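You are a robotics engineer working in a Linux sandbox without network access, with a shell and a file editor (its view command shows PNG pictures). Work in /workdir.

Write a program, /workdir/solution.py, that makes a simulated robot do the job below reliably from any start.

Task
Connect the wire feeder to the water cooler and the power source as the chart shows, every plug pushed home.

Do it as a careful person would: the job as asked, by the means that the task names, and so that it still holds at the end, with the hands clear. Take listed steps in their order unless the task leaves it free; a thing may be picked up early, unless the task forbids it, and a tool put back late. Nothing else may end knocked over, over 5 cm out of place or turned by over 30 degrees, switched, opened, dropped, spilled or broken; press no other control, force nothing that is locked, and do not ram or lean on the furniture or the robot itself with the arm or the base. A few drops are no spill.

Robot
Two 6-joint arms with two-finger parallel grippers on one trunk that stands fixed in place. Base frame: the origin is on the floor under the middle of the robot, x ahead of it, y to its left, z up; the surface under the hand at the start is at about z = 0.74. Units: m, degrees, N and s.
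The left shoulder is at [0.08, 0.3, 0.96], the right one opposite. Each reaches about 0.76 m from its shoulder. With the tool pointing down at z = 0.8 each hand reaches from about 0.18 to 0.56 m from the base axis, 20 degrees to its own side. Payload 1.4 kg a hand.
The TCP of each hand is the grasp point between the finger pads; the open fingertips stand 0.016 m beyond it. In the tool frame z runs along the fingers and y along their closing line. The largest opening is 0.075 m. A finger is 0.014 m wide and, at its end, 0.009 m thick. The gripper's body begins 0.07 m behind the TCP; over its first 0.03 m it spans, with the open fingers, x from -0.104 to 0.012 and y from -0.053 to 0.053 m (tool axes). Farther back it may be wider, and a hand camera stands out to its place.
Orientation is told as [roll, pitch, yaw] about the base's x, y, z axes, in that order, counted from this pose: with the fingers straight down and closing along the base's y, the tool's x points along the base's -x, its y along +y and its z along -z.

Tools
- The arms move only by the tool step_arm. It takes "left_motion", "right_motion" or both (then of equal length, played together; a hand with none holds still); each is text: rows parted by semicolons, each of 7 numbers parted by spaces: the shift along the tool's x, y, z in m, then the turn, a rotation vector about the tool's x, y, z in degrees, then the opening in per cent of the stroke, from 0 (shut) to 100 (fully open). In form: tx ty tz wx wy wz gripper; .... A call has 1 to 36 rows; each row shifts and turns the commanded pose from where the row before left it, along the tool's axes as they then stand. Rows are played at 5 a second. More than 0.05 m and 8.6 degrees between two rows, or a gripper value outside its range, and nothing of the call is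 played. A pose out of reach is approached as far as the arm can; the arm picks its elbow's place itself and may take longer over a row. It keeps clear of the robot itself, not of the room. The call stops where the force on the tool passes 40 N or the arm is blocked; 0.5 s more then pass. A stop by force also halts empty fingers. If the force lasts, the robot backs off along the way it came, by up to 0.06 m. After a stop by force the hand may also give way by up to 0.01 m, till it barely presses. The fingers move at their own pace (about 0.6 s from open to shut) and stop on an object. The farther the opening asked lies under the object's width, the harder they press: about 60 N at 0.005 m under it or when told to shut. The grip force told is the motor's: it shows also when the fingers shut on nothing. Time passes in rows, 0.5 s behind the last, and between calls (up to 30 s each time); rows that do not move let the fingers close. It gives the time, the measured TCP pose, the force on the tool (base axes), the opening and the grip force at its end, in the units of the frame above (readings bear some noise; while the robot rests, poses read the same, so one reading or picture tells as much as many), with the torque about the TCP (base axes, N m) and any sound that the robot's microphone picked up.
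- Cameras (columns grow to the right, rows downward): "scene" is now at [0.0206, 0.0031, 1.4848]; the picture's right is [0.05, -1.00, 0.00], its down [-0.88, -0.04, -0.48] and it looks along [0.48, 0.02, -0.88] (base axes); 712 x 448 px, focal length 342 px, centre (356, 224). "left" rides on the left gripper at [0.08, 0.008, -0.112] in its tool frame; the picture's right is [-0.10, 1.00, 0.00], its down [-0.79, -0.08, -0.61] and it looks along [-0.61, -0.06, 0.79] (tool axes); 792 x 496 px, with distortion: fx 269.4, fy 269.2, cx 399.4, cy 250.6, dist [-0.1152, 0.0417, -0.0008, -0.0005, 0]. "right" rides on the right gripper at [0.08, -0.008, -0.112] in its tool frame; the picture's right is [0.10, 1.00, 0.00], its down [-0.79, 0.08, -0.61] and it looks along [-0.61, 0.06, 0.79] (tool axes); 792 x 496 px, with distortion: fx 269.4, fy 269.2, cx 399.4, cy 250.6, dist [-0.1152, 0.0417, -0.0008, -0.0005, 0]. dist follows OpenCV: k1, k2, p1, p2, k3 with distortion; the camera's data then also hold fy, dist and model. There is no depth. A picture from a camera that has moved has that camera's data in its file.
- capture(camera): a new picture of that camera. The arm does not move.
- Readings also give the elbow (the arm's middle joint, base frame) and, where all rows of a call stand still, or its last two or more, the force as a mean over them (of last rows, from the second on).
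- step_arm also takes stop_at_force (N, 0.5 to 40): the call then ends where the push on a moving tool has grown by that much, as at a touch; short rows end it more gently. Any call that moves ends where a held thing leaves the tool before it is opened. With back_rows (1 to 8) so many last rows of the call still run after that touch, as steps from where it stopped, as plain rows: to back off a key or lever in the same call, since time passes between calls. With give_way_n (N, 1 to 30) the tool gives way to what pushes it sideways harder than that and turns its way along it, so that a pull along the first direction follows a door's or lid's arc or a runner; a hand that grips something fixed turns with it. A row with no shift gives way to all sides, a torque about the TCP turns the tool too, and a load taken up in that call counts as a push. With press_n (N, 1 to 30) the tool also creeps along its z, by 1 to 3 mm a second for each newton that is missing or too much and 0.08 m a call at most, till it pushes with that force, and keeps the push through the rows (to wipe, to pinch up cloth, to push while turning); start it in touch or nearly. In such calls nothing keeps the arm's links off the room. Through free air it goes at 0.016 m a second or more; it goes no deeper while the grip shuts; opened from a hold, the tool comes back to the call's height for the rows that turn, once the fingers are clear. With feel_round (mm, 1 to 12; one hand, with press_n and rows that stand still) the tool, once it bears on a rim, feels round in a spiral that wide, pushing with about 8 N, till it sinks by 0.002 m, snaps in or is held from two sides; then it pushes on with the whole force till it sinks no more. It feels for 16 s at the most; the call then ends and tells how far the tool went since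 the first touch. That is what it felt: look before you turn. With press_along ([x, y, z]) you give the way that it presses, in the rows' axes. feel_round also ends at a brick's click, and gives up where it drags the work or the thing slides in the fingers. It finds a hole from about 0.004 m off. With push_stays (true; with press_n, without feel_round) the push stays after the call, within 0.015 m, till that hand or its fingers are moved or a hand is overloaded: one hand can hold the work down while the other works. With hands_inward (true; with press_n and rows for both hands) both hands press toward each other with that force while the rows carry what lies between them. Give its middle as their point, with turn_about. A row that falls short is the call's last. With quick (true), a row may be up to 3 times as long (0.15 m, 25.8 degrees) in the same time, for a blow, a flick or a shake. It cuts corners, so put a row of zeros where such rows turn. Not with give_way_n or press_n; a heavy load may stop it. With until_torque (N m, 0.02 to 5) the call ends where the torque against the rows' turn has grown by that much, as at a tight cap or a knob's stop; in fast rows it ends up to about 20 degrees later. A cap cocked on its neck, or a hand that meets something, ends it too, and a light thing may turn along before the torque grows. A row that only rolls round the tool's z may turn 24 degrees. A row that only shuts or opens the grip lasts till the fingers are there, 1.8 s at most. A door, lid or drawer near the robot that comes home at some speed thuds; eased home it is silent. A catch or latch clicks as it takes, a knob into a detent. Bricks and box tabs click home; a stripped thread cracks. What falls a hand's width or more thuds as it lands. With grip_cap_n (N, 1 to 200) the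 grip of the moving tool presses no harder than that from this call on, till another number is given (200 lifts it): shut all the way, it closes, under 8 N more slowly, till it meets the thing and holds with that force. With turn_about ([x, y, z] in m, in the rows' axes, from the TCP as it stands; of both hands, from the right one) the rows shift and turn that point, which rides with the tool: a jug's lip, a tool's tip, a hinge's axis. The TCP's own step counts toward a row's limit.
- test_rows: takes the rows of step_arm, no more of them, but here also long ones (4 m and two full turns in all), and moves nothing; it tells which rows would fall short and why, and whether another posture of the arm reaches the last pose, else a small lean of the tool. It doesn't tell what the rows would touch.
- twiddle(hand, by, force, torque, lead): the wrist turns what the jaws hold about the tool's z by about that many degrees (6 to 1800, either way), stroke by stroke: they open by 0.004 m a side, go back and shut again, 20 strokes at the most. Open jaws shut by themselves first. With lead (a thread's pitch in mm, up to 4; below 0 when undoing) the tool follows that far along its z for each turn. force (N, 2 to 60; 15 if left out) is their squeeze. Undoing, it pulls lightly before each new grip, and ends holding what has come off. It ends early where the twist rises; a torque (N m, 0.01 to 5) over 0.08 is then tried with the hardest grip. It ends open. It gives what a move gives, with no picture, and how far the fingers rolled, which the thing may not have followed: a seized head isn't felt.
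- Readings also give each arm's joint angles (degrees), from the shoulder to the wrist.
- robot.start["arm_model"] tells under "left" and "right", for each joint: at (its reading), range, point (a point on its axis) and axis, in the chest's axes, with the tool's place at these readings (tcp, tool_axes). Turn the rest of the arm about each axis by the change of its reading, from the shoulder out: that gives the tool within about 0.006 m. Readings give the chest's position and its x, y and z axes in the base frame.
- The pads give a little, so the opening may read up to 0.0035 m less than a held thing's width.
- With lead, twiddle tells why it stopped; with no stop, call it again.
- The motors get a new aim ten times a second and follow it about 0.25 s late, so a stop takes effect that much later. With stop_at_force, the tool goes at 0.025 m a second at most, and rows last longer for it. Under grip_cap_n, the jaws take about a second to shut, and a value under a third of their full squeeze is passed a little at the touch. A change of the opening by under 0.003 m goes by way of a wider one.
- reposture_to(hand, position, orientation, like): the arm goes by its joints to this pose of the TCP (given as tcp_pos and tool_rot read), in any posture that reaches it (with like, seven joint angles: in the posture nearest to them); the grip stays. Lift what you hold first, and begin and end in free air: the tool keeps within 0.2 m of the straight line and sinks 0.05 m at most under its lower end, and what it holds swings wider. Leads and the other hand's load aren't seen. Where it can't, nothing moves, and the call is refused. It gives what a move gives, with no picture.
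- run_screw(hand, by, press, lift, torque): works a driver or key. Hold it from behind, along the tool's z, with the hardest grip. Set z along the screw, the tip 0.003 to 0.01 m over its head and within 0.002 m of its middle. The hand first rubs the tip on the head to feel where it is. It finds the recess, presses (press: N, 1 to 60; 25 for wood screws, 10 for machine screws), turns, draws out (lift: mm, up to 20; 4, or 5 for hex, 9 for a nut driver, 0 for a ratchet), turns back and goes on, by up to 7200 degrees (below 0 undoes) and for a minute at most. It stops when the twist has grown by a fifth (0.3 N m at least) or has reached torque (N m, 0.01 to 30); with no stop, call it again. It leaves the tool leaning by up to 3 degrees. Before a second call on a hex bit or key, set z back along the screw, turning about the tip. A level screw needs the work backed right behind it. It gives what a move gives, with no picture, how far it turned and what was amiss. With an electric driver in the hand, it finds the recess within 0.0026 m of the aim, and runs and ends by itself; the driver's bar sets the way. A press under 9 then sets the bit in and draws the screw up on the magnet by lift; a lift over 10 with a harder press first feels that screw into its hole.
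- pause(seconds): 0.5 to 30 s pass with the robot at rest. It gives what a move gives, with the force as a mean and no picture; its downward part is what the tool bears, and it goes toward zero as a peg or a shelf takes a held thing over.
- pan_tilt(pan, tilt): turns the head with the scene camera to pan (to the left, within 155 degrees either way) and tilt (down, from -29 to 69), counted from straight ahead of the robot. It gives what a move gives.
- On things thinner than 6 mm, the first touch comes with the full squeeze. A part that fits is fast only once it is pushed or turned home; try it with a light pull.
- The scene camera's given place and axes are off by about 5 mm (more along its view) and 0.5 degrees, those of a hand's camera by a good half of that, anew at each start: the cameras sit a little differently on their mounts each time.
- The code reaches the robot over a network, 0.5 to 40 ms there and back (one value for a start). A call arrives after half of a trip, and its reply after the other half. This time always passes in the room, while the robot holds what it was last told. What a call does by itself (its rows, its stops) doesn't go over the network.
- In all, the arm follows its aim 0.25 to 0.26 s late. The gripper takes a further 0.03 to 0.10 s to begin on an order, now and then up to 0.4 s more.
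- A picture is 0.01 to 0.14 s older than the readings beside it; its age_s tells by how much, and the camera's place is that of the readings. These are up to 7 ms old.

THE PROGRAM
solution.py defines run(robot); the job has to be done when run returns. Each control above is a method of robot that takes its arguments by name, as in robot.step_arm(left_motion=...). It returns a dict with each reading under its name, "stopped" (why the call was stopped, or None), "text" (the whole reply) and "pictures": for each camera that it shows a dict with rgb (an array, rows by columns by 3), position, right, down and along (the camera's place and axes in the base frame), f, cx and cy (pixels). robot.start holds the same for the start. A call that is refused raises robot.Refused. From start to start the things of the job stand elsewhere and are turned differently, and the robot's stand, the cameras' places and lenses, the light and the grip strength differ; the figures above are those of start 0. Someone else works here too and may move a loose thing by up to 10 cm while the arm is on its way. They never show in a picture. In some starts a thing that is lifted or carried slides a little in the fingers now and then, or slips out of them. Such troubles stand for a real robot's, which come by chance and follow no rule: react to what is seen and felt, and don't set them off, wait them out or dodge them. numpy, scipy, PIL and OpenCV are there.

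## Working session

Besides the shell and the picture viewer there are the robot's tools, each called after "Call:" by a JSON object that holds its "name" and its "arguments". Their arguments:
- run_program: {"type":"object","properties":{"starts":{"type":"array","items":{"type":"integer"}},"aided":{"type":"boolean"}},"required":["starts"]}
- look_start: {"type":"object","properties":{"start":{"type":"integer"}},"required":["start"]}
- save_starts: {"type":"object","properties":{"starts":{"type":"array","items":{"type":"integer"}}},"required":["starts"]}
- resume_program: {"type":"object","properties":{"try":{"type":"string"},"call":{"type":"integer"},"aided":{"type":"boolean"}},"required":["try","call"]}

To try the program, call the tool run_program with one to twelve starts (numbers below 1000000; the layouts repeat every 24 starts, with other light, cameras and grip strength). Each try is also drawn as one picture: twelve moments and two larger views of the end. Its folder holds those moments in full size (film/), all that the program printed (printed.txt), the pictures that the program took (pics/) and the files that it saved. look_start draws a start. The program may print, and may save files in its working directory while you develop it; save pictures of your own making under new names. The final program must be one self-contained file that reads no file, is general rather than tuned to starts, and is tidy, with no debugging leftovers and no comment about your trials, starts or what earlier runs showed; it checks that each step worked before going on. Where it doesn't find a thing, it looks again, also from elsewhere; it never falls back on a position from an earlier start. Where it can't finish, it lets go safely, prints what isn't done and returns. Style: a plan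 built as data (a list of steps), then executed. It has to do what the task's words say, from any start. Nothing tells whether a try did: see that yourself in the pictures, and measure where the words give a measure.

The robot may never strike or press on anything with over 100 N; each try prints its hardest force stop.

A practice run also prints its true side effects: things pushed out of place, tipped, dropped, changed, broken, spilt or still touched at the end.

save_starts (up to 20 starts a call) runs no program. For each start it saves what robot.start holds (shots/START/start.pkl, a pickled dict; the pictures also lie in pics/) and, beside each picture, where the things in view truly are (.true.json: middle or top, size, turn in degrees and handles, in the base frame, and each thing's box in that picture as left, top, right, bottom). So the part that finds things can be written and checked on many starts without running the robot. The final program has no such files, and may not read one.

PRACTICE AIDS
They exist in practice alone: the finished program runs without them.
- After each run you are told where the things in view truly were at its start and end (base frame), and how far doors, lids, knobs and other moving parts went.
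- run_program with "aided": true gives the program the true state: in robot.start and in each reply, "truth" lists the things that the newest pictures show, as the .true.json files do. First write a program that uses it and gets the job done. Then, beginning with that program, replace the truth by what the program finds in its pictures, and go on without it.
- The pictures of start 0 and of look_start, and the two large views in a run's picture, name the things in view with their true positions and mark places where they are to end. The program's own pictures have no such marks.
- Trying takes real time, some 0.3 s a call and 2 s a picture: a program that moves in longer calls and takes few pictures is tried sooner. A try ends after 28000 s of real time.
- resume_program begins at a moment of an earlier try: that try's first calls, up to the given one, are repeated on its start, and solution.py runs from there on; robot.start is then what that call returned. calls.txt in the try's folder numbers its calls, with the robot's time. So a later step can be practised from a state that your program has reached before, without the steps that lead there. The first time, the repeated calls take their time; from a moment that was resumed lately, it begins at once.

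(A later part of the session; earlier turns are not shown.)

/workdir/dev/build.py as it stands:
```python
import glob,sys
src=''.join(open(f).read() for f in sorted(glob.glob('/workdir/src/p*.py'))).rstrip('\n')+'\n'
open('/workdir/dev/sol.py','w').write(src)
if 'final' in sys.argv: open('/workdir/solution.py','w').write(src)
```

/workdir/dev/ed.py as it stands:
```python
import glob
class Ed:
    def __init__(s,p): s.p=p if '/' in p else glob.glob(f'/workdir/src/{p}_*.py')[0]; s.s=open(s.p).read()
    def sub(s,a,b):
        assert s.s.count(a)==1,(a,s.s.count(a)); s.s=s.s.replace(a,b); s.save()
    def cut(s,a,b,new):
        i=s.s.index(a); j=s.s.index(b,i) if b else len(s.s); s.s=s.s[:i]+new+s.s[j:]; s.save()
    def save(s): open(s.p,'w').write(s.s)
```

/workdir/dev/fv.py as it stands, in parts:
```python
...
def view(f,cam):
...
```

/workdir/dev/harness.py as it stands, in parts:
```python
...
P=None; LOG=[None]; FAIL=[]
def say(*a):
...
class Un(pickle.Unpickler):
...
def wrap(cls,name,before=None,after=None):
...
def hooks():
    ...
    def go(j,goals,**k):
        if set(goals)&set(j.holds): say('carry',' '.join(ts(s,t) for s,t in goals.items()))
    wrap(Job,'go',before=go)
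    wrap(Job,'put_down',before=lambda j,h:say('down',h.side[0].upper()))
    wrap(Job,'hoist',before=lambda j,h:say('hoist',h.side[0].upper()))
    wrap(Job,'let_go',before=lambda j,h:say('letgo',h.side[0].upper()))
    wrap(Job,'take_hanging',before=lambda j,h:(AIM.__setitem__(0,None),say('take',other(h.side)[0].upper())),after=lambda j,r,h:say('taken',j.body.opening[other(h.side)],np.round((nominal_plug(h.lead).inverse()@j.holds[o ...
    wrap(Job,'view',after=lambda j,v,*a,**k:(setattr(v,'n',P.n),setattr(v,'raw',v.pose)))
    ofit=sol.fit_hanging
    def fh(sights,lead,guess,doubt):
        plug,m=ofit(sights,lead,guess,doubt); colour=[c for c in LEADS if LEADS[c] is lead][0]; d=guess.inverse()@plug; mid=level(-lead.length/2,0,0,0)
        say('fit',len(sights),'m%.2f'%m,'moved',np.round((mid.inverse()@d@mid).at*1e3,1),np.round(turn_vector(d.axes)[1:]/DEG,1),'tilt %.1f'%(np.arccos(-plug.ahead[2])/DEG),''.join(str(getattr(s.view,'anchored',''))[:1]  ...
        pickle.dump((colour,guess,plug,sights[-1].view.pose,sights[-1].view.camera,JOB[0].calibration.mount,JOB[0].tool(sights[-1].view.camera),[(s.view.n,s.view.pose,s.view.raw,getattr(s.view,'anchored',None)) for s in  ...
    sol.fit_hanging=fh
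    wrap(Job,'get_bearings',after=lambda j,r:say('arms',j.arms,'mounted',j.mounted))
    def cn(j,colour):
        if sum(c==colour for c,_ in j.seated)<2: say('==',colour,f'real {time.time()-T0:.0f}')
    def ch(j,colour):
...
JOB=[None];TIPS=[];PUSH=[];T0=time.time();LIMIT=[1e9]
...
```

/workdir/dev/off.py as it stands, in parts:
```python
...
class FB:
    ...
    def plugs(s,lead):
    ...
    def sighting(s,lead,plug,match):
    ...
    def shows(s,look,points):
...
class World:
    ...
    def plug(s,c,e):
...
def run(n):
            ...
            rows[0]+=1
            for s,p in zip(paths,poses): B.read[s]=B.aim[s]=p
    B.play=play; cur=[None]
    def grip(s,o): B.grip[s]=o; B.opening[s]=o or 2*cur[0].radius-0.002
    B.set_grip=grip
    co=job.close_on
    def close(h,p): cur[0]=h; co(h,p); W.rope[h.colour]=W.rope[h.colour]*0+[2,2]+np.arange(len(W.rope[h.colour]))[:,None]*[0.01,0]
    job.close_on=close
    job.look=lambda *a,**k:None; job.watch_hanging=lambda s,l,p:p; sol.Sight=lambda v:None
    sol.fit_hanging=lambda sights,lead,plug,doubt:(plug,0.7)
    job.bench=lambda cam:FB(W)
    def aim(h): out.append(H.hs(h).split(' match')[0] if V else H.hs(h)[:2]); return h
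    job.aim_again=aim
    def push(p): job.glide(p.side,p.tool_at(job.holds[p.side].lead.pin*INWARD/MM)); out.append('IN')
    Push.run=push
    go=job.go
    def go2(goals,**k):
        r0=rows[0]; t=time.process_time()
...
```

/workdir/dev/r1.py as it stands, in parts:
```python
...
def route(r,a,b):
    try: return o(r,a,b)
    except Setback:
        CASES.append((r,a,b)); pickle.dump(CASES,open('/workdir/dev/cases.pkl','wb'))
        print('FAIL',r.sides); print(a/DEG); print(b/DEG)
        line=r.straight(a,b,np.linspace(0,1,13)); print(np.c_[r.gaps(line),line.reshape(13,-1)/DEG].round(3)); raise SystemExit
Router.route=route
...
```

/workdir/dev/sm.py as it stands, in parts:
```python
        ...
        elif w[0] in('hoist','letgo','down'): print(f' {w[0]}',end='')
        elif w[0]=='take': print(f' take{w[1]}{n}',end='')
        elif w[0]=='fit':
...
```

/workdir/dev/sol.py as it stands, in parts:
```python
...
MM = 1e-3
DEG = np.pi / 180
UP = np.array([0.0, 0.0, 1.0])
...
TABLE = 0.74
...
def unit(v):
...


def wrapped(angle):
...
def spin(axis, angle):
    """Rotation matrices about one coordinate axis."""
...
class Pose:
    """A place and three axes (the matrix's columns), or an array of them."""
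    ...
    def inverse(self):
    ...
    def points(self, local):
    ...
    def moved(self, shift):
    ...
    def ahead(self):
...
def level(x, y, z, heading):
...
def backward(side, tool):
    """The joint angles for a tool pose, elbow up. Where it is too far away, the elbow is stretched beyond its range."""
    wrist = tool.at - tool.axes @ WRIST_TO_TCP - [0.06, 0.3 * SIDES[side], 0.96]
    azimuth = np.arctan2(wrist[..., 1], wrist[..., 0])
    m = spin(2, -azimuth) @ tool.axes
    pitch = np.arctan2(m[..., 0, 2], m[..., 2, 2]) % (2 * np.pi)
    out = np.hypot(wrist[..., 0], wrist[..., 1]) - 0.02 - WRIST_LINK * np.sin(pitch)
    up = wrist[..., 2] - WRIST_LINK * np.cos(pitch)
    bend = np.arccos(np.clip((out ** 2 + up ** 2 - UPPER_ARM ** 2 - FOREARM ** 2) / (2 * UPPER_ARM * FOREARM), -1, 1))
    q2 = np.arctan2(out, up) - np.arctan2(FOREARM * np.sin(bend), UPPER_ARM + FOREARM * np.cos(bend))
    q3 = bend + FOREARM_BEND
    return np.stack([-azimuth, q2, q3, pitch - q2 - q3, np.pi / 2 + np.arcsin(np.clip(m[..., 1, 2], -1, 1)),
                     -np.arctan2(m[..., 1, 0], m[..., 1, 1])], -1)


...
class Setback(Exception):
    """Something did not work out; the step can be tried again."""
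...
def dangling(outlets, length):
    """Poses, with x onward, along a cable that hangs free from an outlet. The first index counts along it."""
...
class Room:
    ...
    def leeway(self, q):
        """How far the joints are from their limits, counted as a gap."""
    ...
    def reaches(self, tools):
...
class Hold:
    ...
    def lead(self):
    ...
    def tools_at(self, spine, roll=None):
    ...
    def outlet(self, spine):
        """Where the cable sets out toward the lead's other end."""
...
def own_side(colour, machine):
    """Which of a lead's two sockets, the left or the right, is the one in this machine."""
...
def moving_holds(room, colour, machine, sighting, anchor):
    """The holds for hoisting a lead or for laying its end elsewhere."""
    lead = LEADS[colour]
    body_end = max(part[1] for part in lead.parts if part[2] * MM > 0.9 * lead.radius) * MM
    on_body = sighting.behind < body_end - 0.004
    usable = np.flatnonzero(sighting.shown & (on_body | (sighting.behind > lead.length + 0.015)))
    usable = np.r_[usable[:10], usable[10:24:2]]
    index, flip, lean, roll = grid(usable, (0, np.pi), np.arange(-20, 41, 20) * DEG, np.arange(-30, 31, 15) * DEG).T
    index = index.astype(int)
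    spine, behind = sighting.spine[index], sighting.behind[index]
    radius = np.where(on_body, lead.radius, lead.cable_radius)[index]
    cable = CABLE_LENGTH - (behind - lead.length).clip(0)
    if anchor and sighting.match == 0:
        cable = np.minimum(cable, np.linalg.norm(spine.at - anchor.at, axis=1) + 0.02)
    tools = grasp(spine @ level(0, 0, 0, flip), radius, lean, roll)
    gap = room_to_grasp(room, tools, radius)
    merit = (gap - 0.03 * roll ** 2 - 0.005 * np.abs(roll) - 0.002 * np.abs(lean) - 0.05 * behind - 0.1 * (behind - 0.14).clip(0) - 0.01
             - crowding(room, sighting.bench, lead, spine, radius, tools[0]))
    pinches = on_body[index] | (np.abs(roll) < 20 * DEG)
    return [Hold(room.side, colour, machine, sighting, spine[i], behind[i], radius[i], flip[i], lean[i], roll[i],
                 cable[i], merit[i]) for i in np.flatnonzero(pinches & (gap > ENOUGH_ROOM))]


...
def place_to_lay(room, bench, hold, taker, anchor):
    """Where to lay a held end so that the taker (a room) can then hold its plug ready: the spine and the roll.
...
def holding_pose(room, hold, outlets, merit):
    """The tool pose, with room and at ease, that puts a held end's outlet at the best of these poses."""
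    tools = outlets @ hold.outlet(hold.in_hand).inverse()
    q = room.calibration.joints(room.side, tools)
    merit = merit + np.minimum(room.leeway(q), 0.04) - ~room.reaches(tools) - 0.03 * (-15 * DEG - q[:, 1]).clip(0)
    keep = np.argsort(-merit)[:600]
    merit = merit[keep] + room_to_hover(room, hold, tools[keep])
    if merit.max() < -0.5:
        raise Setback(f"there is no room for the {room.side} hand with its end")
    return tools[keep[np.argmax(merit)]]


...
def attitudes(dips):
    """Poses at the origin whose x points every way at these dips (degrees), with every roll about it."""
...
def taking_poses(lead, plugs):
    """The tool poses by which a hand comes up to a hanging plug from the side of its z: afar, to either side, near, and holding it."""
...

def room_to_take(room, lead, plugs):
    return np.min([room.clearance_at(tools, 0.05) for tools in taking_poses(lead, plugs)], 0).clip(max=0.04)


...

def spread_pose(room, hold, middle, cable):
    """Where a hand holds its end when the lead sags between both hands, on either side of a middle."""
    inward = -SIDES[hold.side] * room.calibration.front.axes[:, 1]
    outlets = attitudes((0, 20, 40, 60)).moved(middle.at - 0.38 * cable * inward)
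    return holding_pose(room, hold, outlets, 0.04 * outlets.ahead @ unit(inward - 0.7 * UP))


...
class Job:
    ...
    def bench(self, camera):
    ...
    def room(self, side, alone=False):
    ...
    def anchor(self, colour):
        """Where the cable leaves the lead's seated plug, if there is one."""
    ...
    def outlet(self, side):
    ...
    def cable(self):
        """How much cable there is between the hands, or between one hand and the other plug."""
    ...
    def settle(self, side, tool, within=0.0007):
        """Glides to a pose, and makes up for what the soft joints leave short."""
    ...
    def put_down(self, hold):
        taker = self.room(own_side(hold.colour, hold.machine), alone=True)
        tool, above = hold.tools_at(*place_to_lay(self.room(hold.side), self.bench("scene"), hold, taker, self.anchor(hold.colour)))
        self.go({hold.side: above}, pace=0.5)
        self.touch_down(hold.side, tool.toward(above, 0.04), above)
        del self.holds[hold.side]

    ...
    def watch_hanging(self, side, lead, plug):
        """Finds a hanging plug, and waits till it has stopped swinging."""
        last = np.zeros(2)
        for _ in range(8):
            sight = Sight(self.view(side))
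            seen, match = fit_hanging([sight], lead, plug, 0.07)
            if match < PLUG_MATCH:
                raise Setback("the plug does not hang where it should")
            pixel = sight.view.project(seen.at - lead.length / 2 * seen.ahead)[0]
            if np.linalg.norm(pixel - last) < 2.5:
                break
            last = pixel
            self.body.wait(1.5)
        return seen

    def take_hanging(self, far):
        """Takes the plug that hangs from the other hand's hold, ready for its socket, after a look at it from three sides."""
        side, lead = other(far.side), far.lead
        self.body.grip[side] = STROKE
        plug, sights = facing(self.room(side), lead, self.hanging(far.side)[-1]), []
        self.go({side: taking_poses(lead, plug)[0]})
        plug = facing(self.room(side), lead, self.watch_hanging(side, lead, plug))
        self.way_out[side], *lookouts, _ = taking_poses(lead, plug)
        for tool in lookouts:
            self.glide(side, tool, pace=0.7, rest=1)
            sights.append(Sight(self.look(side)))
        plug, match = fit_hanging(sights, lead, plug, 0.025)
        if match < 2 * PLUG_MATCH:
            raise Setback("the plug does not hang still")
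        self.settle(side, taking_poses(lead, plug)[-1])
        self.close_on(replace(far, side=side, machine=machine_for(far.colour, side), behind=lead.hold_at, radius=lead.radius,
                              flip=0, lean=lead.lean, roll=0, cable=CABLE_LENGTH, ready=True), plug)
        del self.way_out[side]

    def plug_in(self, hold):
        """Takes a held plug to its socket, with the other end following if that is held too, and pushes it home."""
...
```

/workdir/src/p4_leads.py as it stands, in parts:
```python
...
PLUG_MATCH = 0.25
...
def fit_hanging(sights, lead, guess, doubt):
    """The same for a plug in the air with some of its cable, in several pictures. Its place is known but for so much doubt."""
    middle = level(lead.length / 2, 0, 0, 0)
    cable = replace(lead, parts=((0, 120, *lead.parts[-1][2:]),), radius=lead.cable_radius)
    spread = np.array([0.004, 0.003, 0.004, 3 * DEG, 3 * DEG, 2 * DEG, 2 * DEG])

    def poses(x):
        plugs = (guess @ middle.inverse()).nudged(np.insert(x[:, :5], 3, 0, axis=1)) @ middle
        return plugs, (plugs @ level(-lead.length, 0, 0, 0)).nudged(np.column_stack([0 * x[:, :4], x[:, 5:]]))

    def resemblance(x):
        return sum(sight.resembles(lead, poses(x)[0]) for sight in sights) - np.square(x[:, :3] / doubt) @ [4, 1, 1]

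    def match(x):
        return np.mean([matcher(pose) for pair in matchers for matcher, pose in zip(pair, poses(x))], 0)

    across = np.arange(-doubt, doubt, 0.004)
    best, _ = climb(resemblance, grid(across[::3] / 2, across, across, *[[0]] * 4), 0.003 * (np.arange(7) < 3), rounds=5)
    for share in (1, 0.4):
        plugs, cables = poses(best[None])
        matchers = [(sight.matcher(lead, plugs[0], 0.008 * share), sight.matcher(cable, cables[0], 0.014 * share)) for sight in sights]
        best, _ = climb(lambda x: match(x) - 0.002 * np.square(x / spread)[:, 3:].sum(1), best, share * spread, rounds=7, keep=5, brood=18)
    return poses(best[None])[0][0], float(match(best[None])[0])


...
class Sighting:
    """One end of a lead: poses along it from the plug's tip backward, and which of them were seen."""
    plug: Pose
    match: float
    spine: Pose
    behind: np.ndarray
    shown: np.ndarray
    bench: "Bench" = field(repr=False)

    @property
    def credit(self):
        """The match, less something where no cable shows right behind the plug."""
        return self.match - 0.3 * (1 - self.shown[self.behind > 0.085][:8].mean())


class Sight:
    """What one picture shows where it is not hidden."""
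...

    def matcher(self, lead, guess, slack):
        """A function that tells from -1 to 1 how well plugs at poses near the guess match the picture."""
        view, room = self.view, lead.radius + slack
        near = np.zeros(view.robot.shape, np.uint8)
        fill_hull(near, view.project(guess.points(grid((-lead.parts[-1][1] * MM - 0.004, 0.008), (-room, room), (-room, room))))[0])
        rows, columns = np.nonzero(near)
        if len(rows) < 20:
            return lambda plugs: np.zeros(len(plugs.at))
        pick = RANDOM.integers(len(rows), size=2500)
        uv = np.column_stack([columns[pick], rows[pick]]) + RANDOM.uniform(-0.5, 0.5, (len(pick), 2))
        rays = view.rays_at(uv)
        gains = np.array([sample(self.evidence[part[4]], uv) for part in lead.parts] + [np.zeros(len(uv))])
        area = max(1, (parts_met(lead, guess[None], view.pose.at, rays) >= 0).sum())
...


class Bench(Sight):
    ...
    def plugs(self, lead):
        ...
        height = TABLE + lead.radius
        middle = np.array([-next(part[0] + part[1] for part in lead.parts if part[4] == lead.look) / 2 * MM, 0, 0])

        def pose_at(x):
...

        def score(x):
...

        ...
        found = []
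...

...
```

View /workdir/dev/g.png

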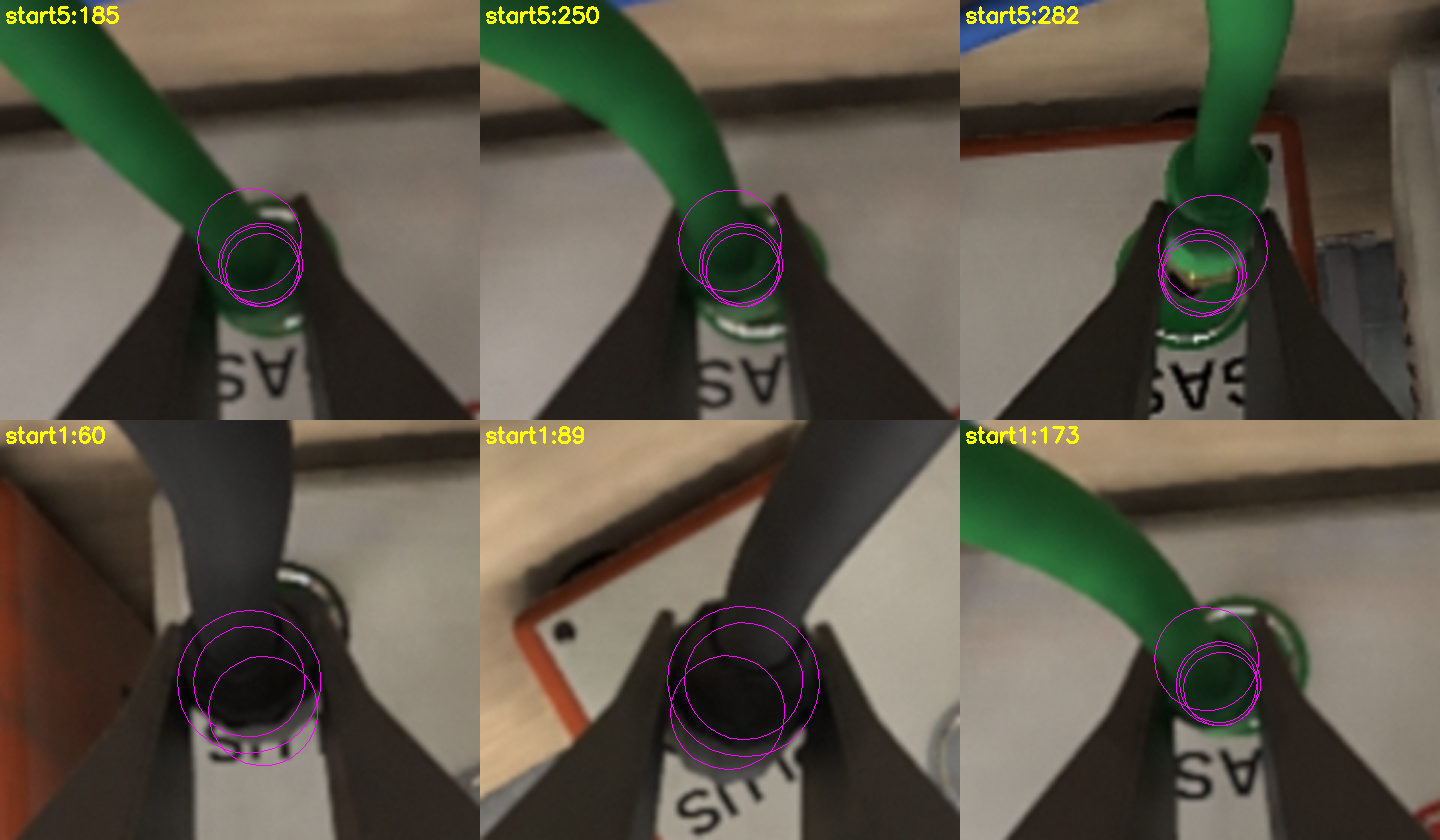

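```bash
cd /workdir; python3 - <<'E'
import sys; sys.path.insert(0,'dev')
from ed import Ed
e=Ed('p1')
e.sub("pitch = np.arctan2(m[..., 0, 2], m[..., 2, 2]) % (2 * np.pi)","pitch = np.arctan2(m[..., 0, 2], m[..., 2, 2])")
e.sub("q3, pitch - q2 - q3,","q3, wrapped(pitch - q2 - q3),")
e.sub('''    @property
    def cable_radius(self):''','''    @property
    def body(self):
        """From where to where, behind the tip, the plug's thickest part runs."""
        return np.array(max(self.parts, key=lambda part: part[2])[:2]) * MM

    @property
    def cable_radius(self):''')
e=Ed('p4')
e.sub('''    """The same for a plug in the air with some of its cable, in several pictures. Its place is known but for so much doubt."""''',
'''    """Fits a plug in the air, whose place is known but for so much doubt, to pictures. Returns its pose, its cable's and a match."""''')
e.sub("    return poses(best[None])[0][0], float(match(best[None])[0])\n","    plugs, cables = poses(best[None])\n    return plugs[0], cables[0], float(match(best[None])[0])\n")
e.sub("        middle = np.array([-next(part[0] + part[1] for part in lead.parts if part[4] == lead.look) / 2 * MM, 0, 0])\n","        middle = np.array([-lead.body.mean(), 0, 0])\n")
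e.sub('''    def matcher(self''','''    def rise_of(self, lead, plug):
        """How much higher than at this pose the front of a plug shows, seen from behind between the fingers."""
        rises, around = np.arange(-0.012, 0.009, 0.0002), np.linspace(-30, 30, 9) * DEG
        rim = np.column_stack([np.full(9, -lead.body[0]), lead.radius * np.sin(around), lead.radius * np.cos(around)])
        return rises[np.argmax(np.cumsum(self.shows(lead.look, plug.points(rim + rises[:, None, None] * UP)).mean(1)))]

    def matcher(self''')
e=Ed('p6')
e.sub('''    body_end = max(part[1] for part in lead.parts if part[2] * MM > 0.9 * lead.radius) * MM
    on_body = sighting.behind < body_end - 0.004''','''    on_body = sighting.behind < lead.body[1] - 0.004''')
e.sub('''    merit = merit + np.minimum(room.leeway(q), 0.04) - ~room.reaches(tools) - 0.03 * (-15 * DEG - q[:, 1]).clip(0)
''','''    cramped = 0.03 * (-15 * DEG - q[:, 1]).clip(0) + 0.08 * (np.abs(q[:, 4] - np.pi / 2) - 50 * DEG).clip(0)
    merit = merit + np.minimum(room.leeway(q), 0.055) - ~room.reaches(tools) - cramped
''')
e.sub('''def room_to_take(''','''def clear_of_cable(lead, plug, cable):
    """The pose from which to hold a hanging plug: its own, tipped so that the hand's camera does not push a bent cable."""
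    grip = plug @ level(-lead.hold_at, 0, 0, 0)
    passing = (grip.inverse() @ cable).points([(-0.12, 0, 0)])[0]
    return grip @ Pose(np.zeros(3), spin(1, np.clip(passing[2] / -passing[0], 0, 5 * DEG))) @ level(lead.hold_at, 0, 0, 0)


def room_to_take(''')
e.sub('''def spread_pose(''','''def lowering_poses(room, hold, outlet, goal):
    """Poses by which a hand brings a hanging lead down toward a goal, so that it is drawn along the bench and not pushed."""
    foot = np.r_[dangling(outlet, hold.hanging_length).at[-1, :2], TABLE]
    for angle in (20 * DEG, 45 * DEG):
        slope = np.sin(angle) * unit((goal.at - foot) * [1, 1, 0]) + np.cos(angle) * UP
        outlets = attitudes((0, 20, 40, 60)).moved(foot + 0.95 * hold.hanging_length * slope)
        yield holding_pose(room, hold, outlets, 0.03 * outlets.axes[:, 2, 2] - 0.05 * outlets.ahead @ slope)


def spread_pose(''')
e=Ed('p7')
e.sub("seen, match = fit_hanging([sight]","seen, _, match = fit_hanging([sight]")
e.sub('''        plug, match = fit_hanging(sights, lead, plug, 0.025)
        if match < 2 * PLUG_MATCH:
            raise Setback("the plug does not hang still")
        self.settle(side, taking_poses(lead, plug)[-1])
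''','''        plug, cable, match = fit_hanging(sights, lead, plug, 0.025)
        if match < PLUG_MATCH:
            raise Setback("the plug does not hang still")
        self.settle(side, taking_poses(lead, clear_of_cable(lead, plug, cable))[-1])
''')
e.sub('''        del self.way_out[side]

    def plug_in''','''        rise = Sight(self.view(side)).rise_of(lead, self.tool(side) @ self.holds[side].plug)
        if abs(rise) > 0.006:
            del self.holds[side]
            raise Setback("the plug does not lie right between the fingers")
        del self.way_out[side]

    def plug_in''')
e.sub('''        taker = self.room(own_side(hold.colour, hold.machine), alone=True)
        tool, above = hold.tools_at(*place_to_lay(self.room(hold.side), self.bench("scene"), hold, taker, self.anchor(hold.colour)))
        self.go({hold.side: above}, pace=0.5)
''','''        room, taker = self.room(hold.side), self.room(own_side(hold.colour, hold.machine), alone=True)
        tool, above = hold.tools_at(*place_to_lay(room, self.bench("scene"), hold, taker, self.anchor(hold.colour)))
        hanging = self.outlet(hold.side).at[2] > TABLE + hold.cable
        for pose in [*(lowering_poses(room, hold, self.outlet(hold.side), above) if hanging else ()), above]:
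            self.go({hold.side: pose}, pace=0.5)
''')
e=Ed('dev/harness.py')
e.sub("plug,m=ofit(sights,lead,guess,doubt)","plug,cab,m=ofit(sights,lead,guess,doubt)")
e.sub("'wb')); return plug,m","'wb')); return plug,cab,m")
e.sub("'tilt %.1f'%(np.arccos(-plug.ahead[2])/DEG),''","'tilt %.1f'%(np.arccos(-plug.ahead[2])/DEG),'b%.1f'%(-(plug.inverse()@cab).ahead[2]/DEG),''")
e.sub("    ofit=sol.fit_hanging\n","    wrap(Sight,'rise_of',after=lambda s,r,lead,plug:(say('rise %.1f'%(r*1e3)),pickle.dump((lead,plug,s.view.pose,s.view.camera,JOB[0].calibration.mount,JOB[0].body.opening,r),open(f'rise_{P.n:03d}.pkl','wb'))))\n    ofit=sol.fit_hanging\n")
e=Ed('dev/sm.py')
e.sub("        elif w[0]=='take':","        elif w[0]=='rise': print(f' ^{w[1]}',end='')\n        elif w[0]=='take':")
s=open('dev/off.py').read().replace("sol.Sight=lambda v:None","job.view=lambda s:None; sol.Sight=lambda v:type('S',(),{'rise_of':lambda *a:0})()").replace("doubt:(plug,0.7)","doubt:(plug,plug@level(-lead.length,0,0,0),0.7)")
open('dev/off.py','w').write(s)
E
python3 dev/build.py; grep -n "body" src/p4_leads.py; (timeout 570 python3 dev/off.py 20 0 5 > /tmp/o1.txt 2>&1 &  timeout 570 python3 dev/off.py 22 7 17 > /tmp/o2.txt 2>&1; wait); cat /tmp/o1.txt /tmp/o2.txt | sed 's/ hois take let_ take IN IN/ OK/g' | cut -c1-700
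```

```text
63:        radius, body = (first + last) / 2 * MM, first * MM > 0.9 * lead.radius and look == lead.look
64:        for behind in np.linspace(front + 3, back - 3, 4 if body else 2) * MM:
65:            probes[look].append((behind, 0, radius, 1 if body else 1.5))
67:                if body:
117:        rim = np.column_stack([np.full(9, -lead.body[0]), lead.radius * np.sin(around), lead.radius * np.cos(around)])
166:        middle = np.array([-lead.body.mean(), 0, 0])
20 10 74s rows 1043 | black L~ OK | green L~ OK | grey L~ OK | red L~ down | blue L~ OK | red L~ OK
0 10 66s rows 973 | black L~ OK | green R~ OK | grey L~ OK | red L~ down | blue L~ OK | red L~ OK
5 8 193s rows 952 | black L~ OK | green R~ OK | grey R~ OK | red L~ down | blue L~ hois take let_ !!Setback: there is no clear way let_ !!Setback: there is no clear way let_ !!Setback: there is no clear way let_ !!Setback: there is no clear way let_ !!Setback: there is no clear way let_ !!Setback: there is no clear way let_ !!Setback: there is no clear way let_ down | red L~ hois take let_ !!Setback: there is no clear way let_ !!Setback: there is no clear way let_ !!Setback: there is no clear way let_ take IN IN
22 10 71s rows 946 | black R~ OK | green R~ OK | grey L~ OK | red L~ down | blue L~ OK | red L~ OK
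7 8 140s rows 1052 | black L~ OK | green L~ hois take let_ !!Setback: there is no clear way let_ !!Setback: there is no clear way let_ !!Setback: there is no clear way let_ !!Setback: there is no clear way let_ !!Setback: there is no clear way let_ take let_ down | grey R~ OK | red L~ down | blue L~ OK | red L~ OK
17 10 64s rows 1042 | black L~ OK | green L~ OK | grey L~ OK | red L~ down | blue L~ OK | red L~ OK
```

```bash
cd /workdir; sed -i 's/np.linspace(0,1,13)); print(np.c_\[r.gaps(line),line.reshape(13,-1)\/DEG\].round(3))/np.linspace(0,1,9)); print(np.c_[r.gaps(line)*1e3,line.reshape(9,-1)\/DEG].round().astype(int))/' dev/r1.py; (timeout 570 python3 dev/r1.py 5 1 2 3 > /tmp/o1.txt 2>&1 &  timeout 570 python3 dev/r1.py 7 4 6 8 > /tmp/o2.txt 2>&1; wait); cat /tmp/o1.txt /tmp/o2.txt | sed 's/ hois take let_ take IN IN/ OK/g' | cut -c1-300
```

```text
FAIL ['right', 'left']
[[-48.814 -28.692 102.536  65.38   40.885 -94.85 ]
 [ 34.483 -27.914  95.307  62.559 120.233  62.938]]
[[-71.723  16.441  73.669 -50.735  42.567  37.133]
 [ 79.989   2.684 126.497  55.871 133.9   -83.07 ]]
[[  49  250   49  278  145   60  300  354  -49  -29  103   65   41  -95   34  -28   95   63  120   63]
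 [  51  279   47  265   80  111  324  339  -58  -22   97   64   29  -93   41  -32  106   60  128   87]
 [  46  295    7  244   26  145  346  326  -65  -17   93   57   20  -84   50  -34  114   62  135  115]
 [  30  320  -76  216  -11  161  370  307  -68  -16   96   31   13  -59   58  -32  120   65  141  147]
 [  28  321 -162  193  -23  156  391  279  -71  -13  103  -15   13  -18   66  -27  124   69  143  180]
 [  42  322  -84  179  -10  134  402  246  -72   -5  101  -44   18   10   71  -19  127   69  142 -150]
 [  55  322  -17  149   15   99  416  213  -72    3   93  -54   26   24   76  -12  128   67  139 -124]
 [  55  322   25  119   50   54  432  182  -72   10   84  -54   34   32   78   -4  127   62  136 -103]
 [  53  326   21   94   63    0  452  154  -72   16   74  -51   43   37   80    3  126   56  134  -83]]
FAIL ['right', 'left']
[[-38.827 -22.264 101.14   53.041  47.899 -84.656]
 [ 31.634 -16.442  87.848  67.19  127.898  89.032]]
[[-66.887  20.821  68.487 -53.723  39.988  51.454]
 [ 77.144  11.446 114.867  56.393 139.076 -86.729]]
[[  51  219   53  304  103   59  360  354  -39  -22  101   53   48  -85   32  -16   88   67  128   89]
 [  52  248   17  288   51  103  379  341  -48  -17   95   52   35  -81   38  -19   97   66  132  112]
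 [  53  283  -46  271    9  134  397  328  -55  -13   91   45   25  -71   45  -20  104   66  135  136]
 [  41  322 -113  247  -23  150  410  315  -59  -10   91   27   18  -51   52  -19  110   66  138  161]
 [  34  361 -146  230  -43  148  417  291  -63   -7   96   -9   15  -17   59  -16  115   66  139 -174]
 [  42  365  -82  210  -32  130  426  258  -65    1   94  -41   18   15   65  -11  118   65  140 -149]
 [  54  364  -23  180   -1   98  439  226  -66    8   87  -54   24   33   70   -4  118   62  140 -127]
 [  53  362   31  152   37   55  454  198  -67   15   78  -57   32   44   74    4  117   59  139 -106]
 [  51  362   43  128   45    4  472  176  -67   21   68  -54   40   51   77   11  115   56  139  -87]]
```

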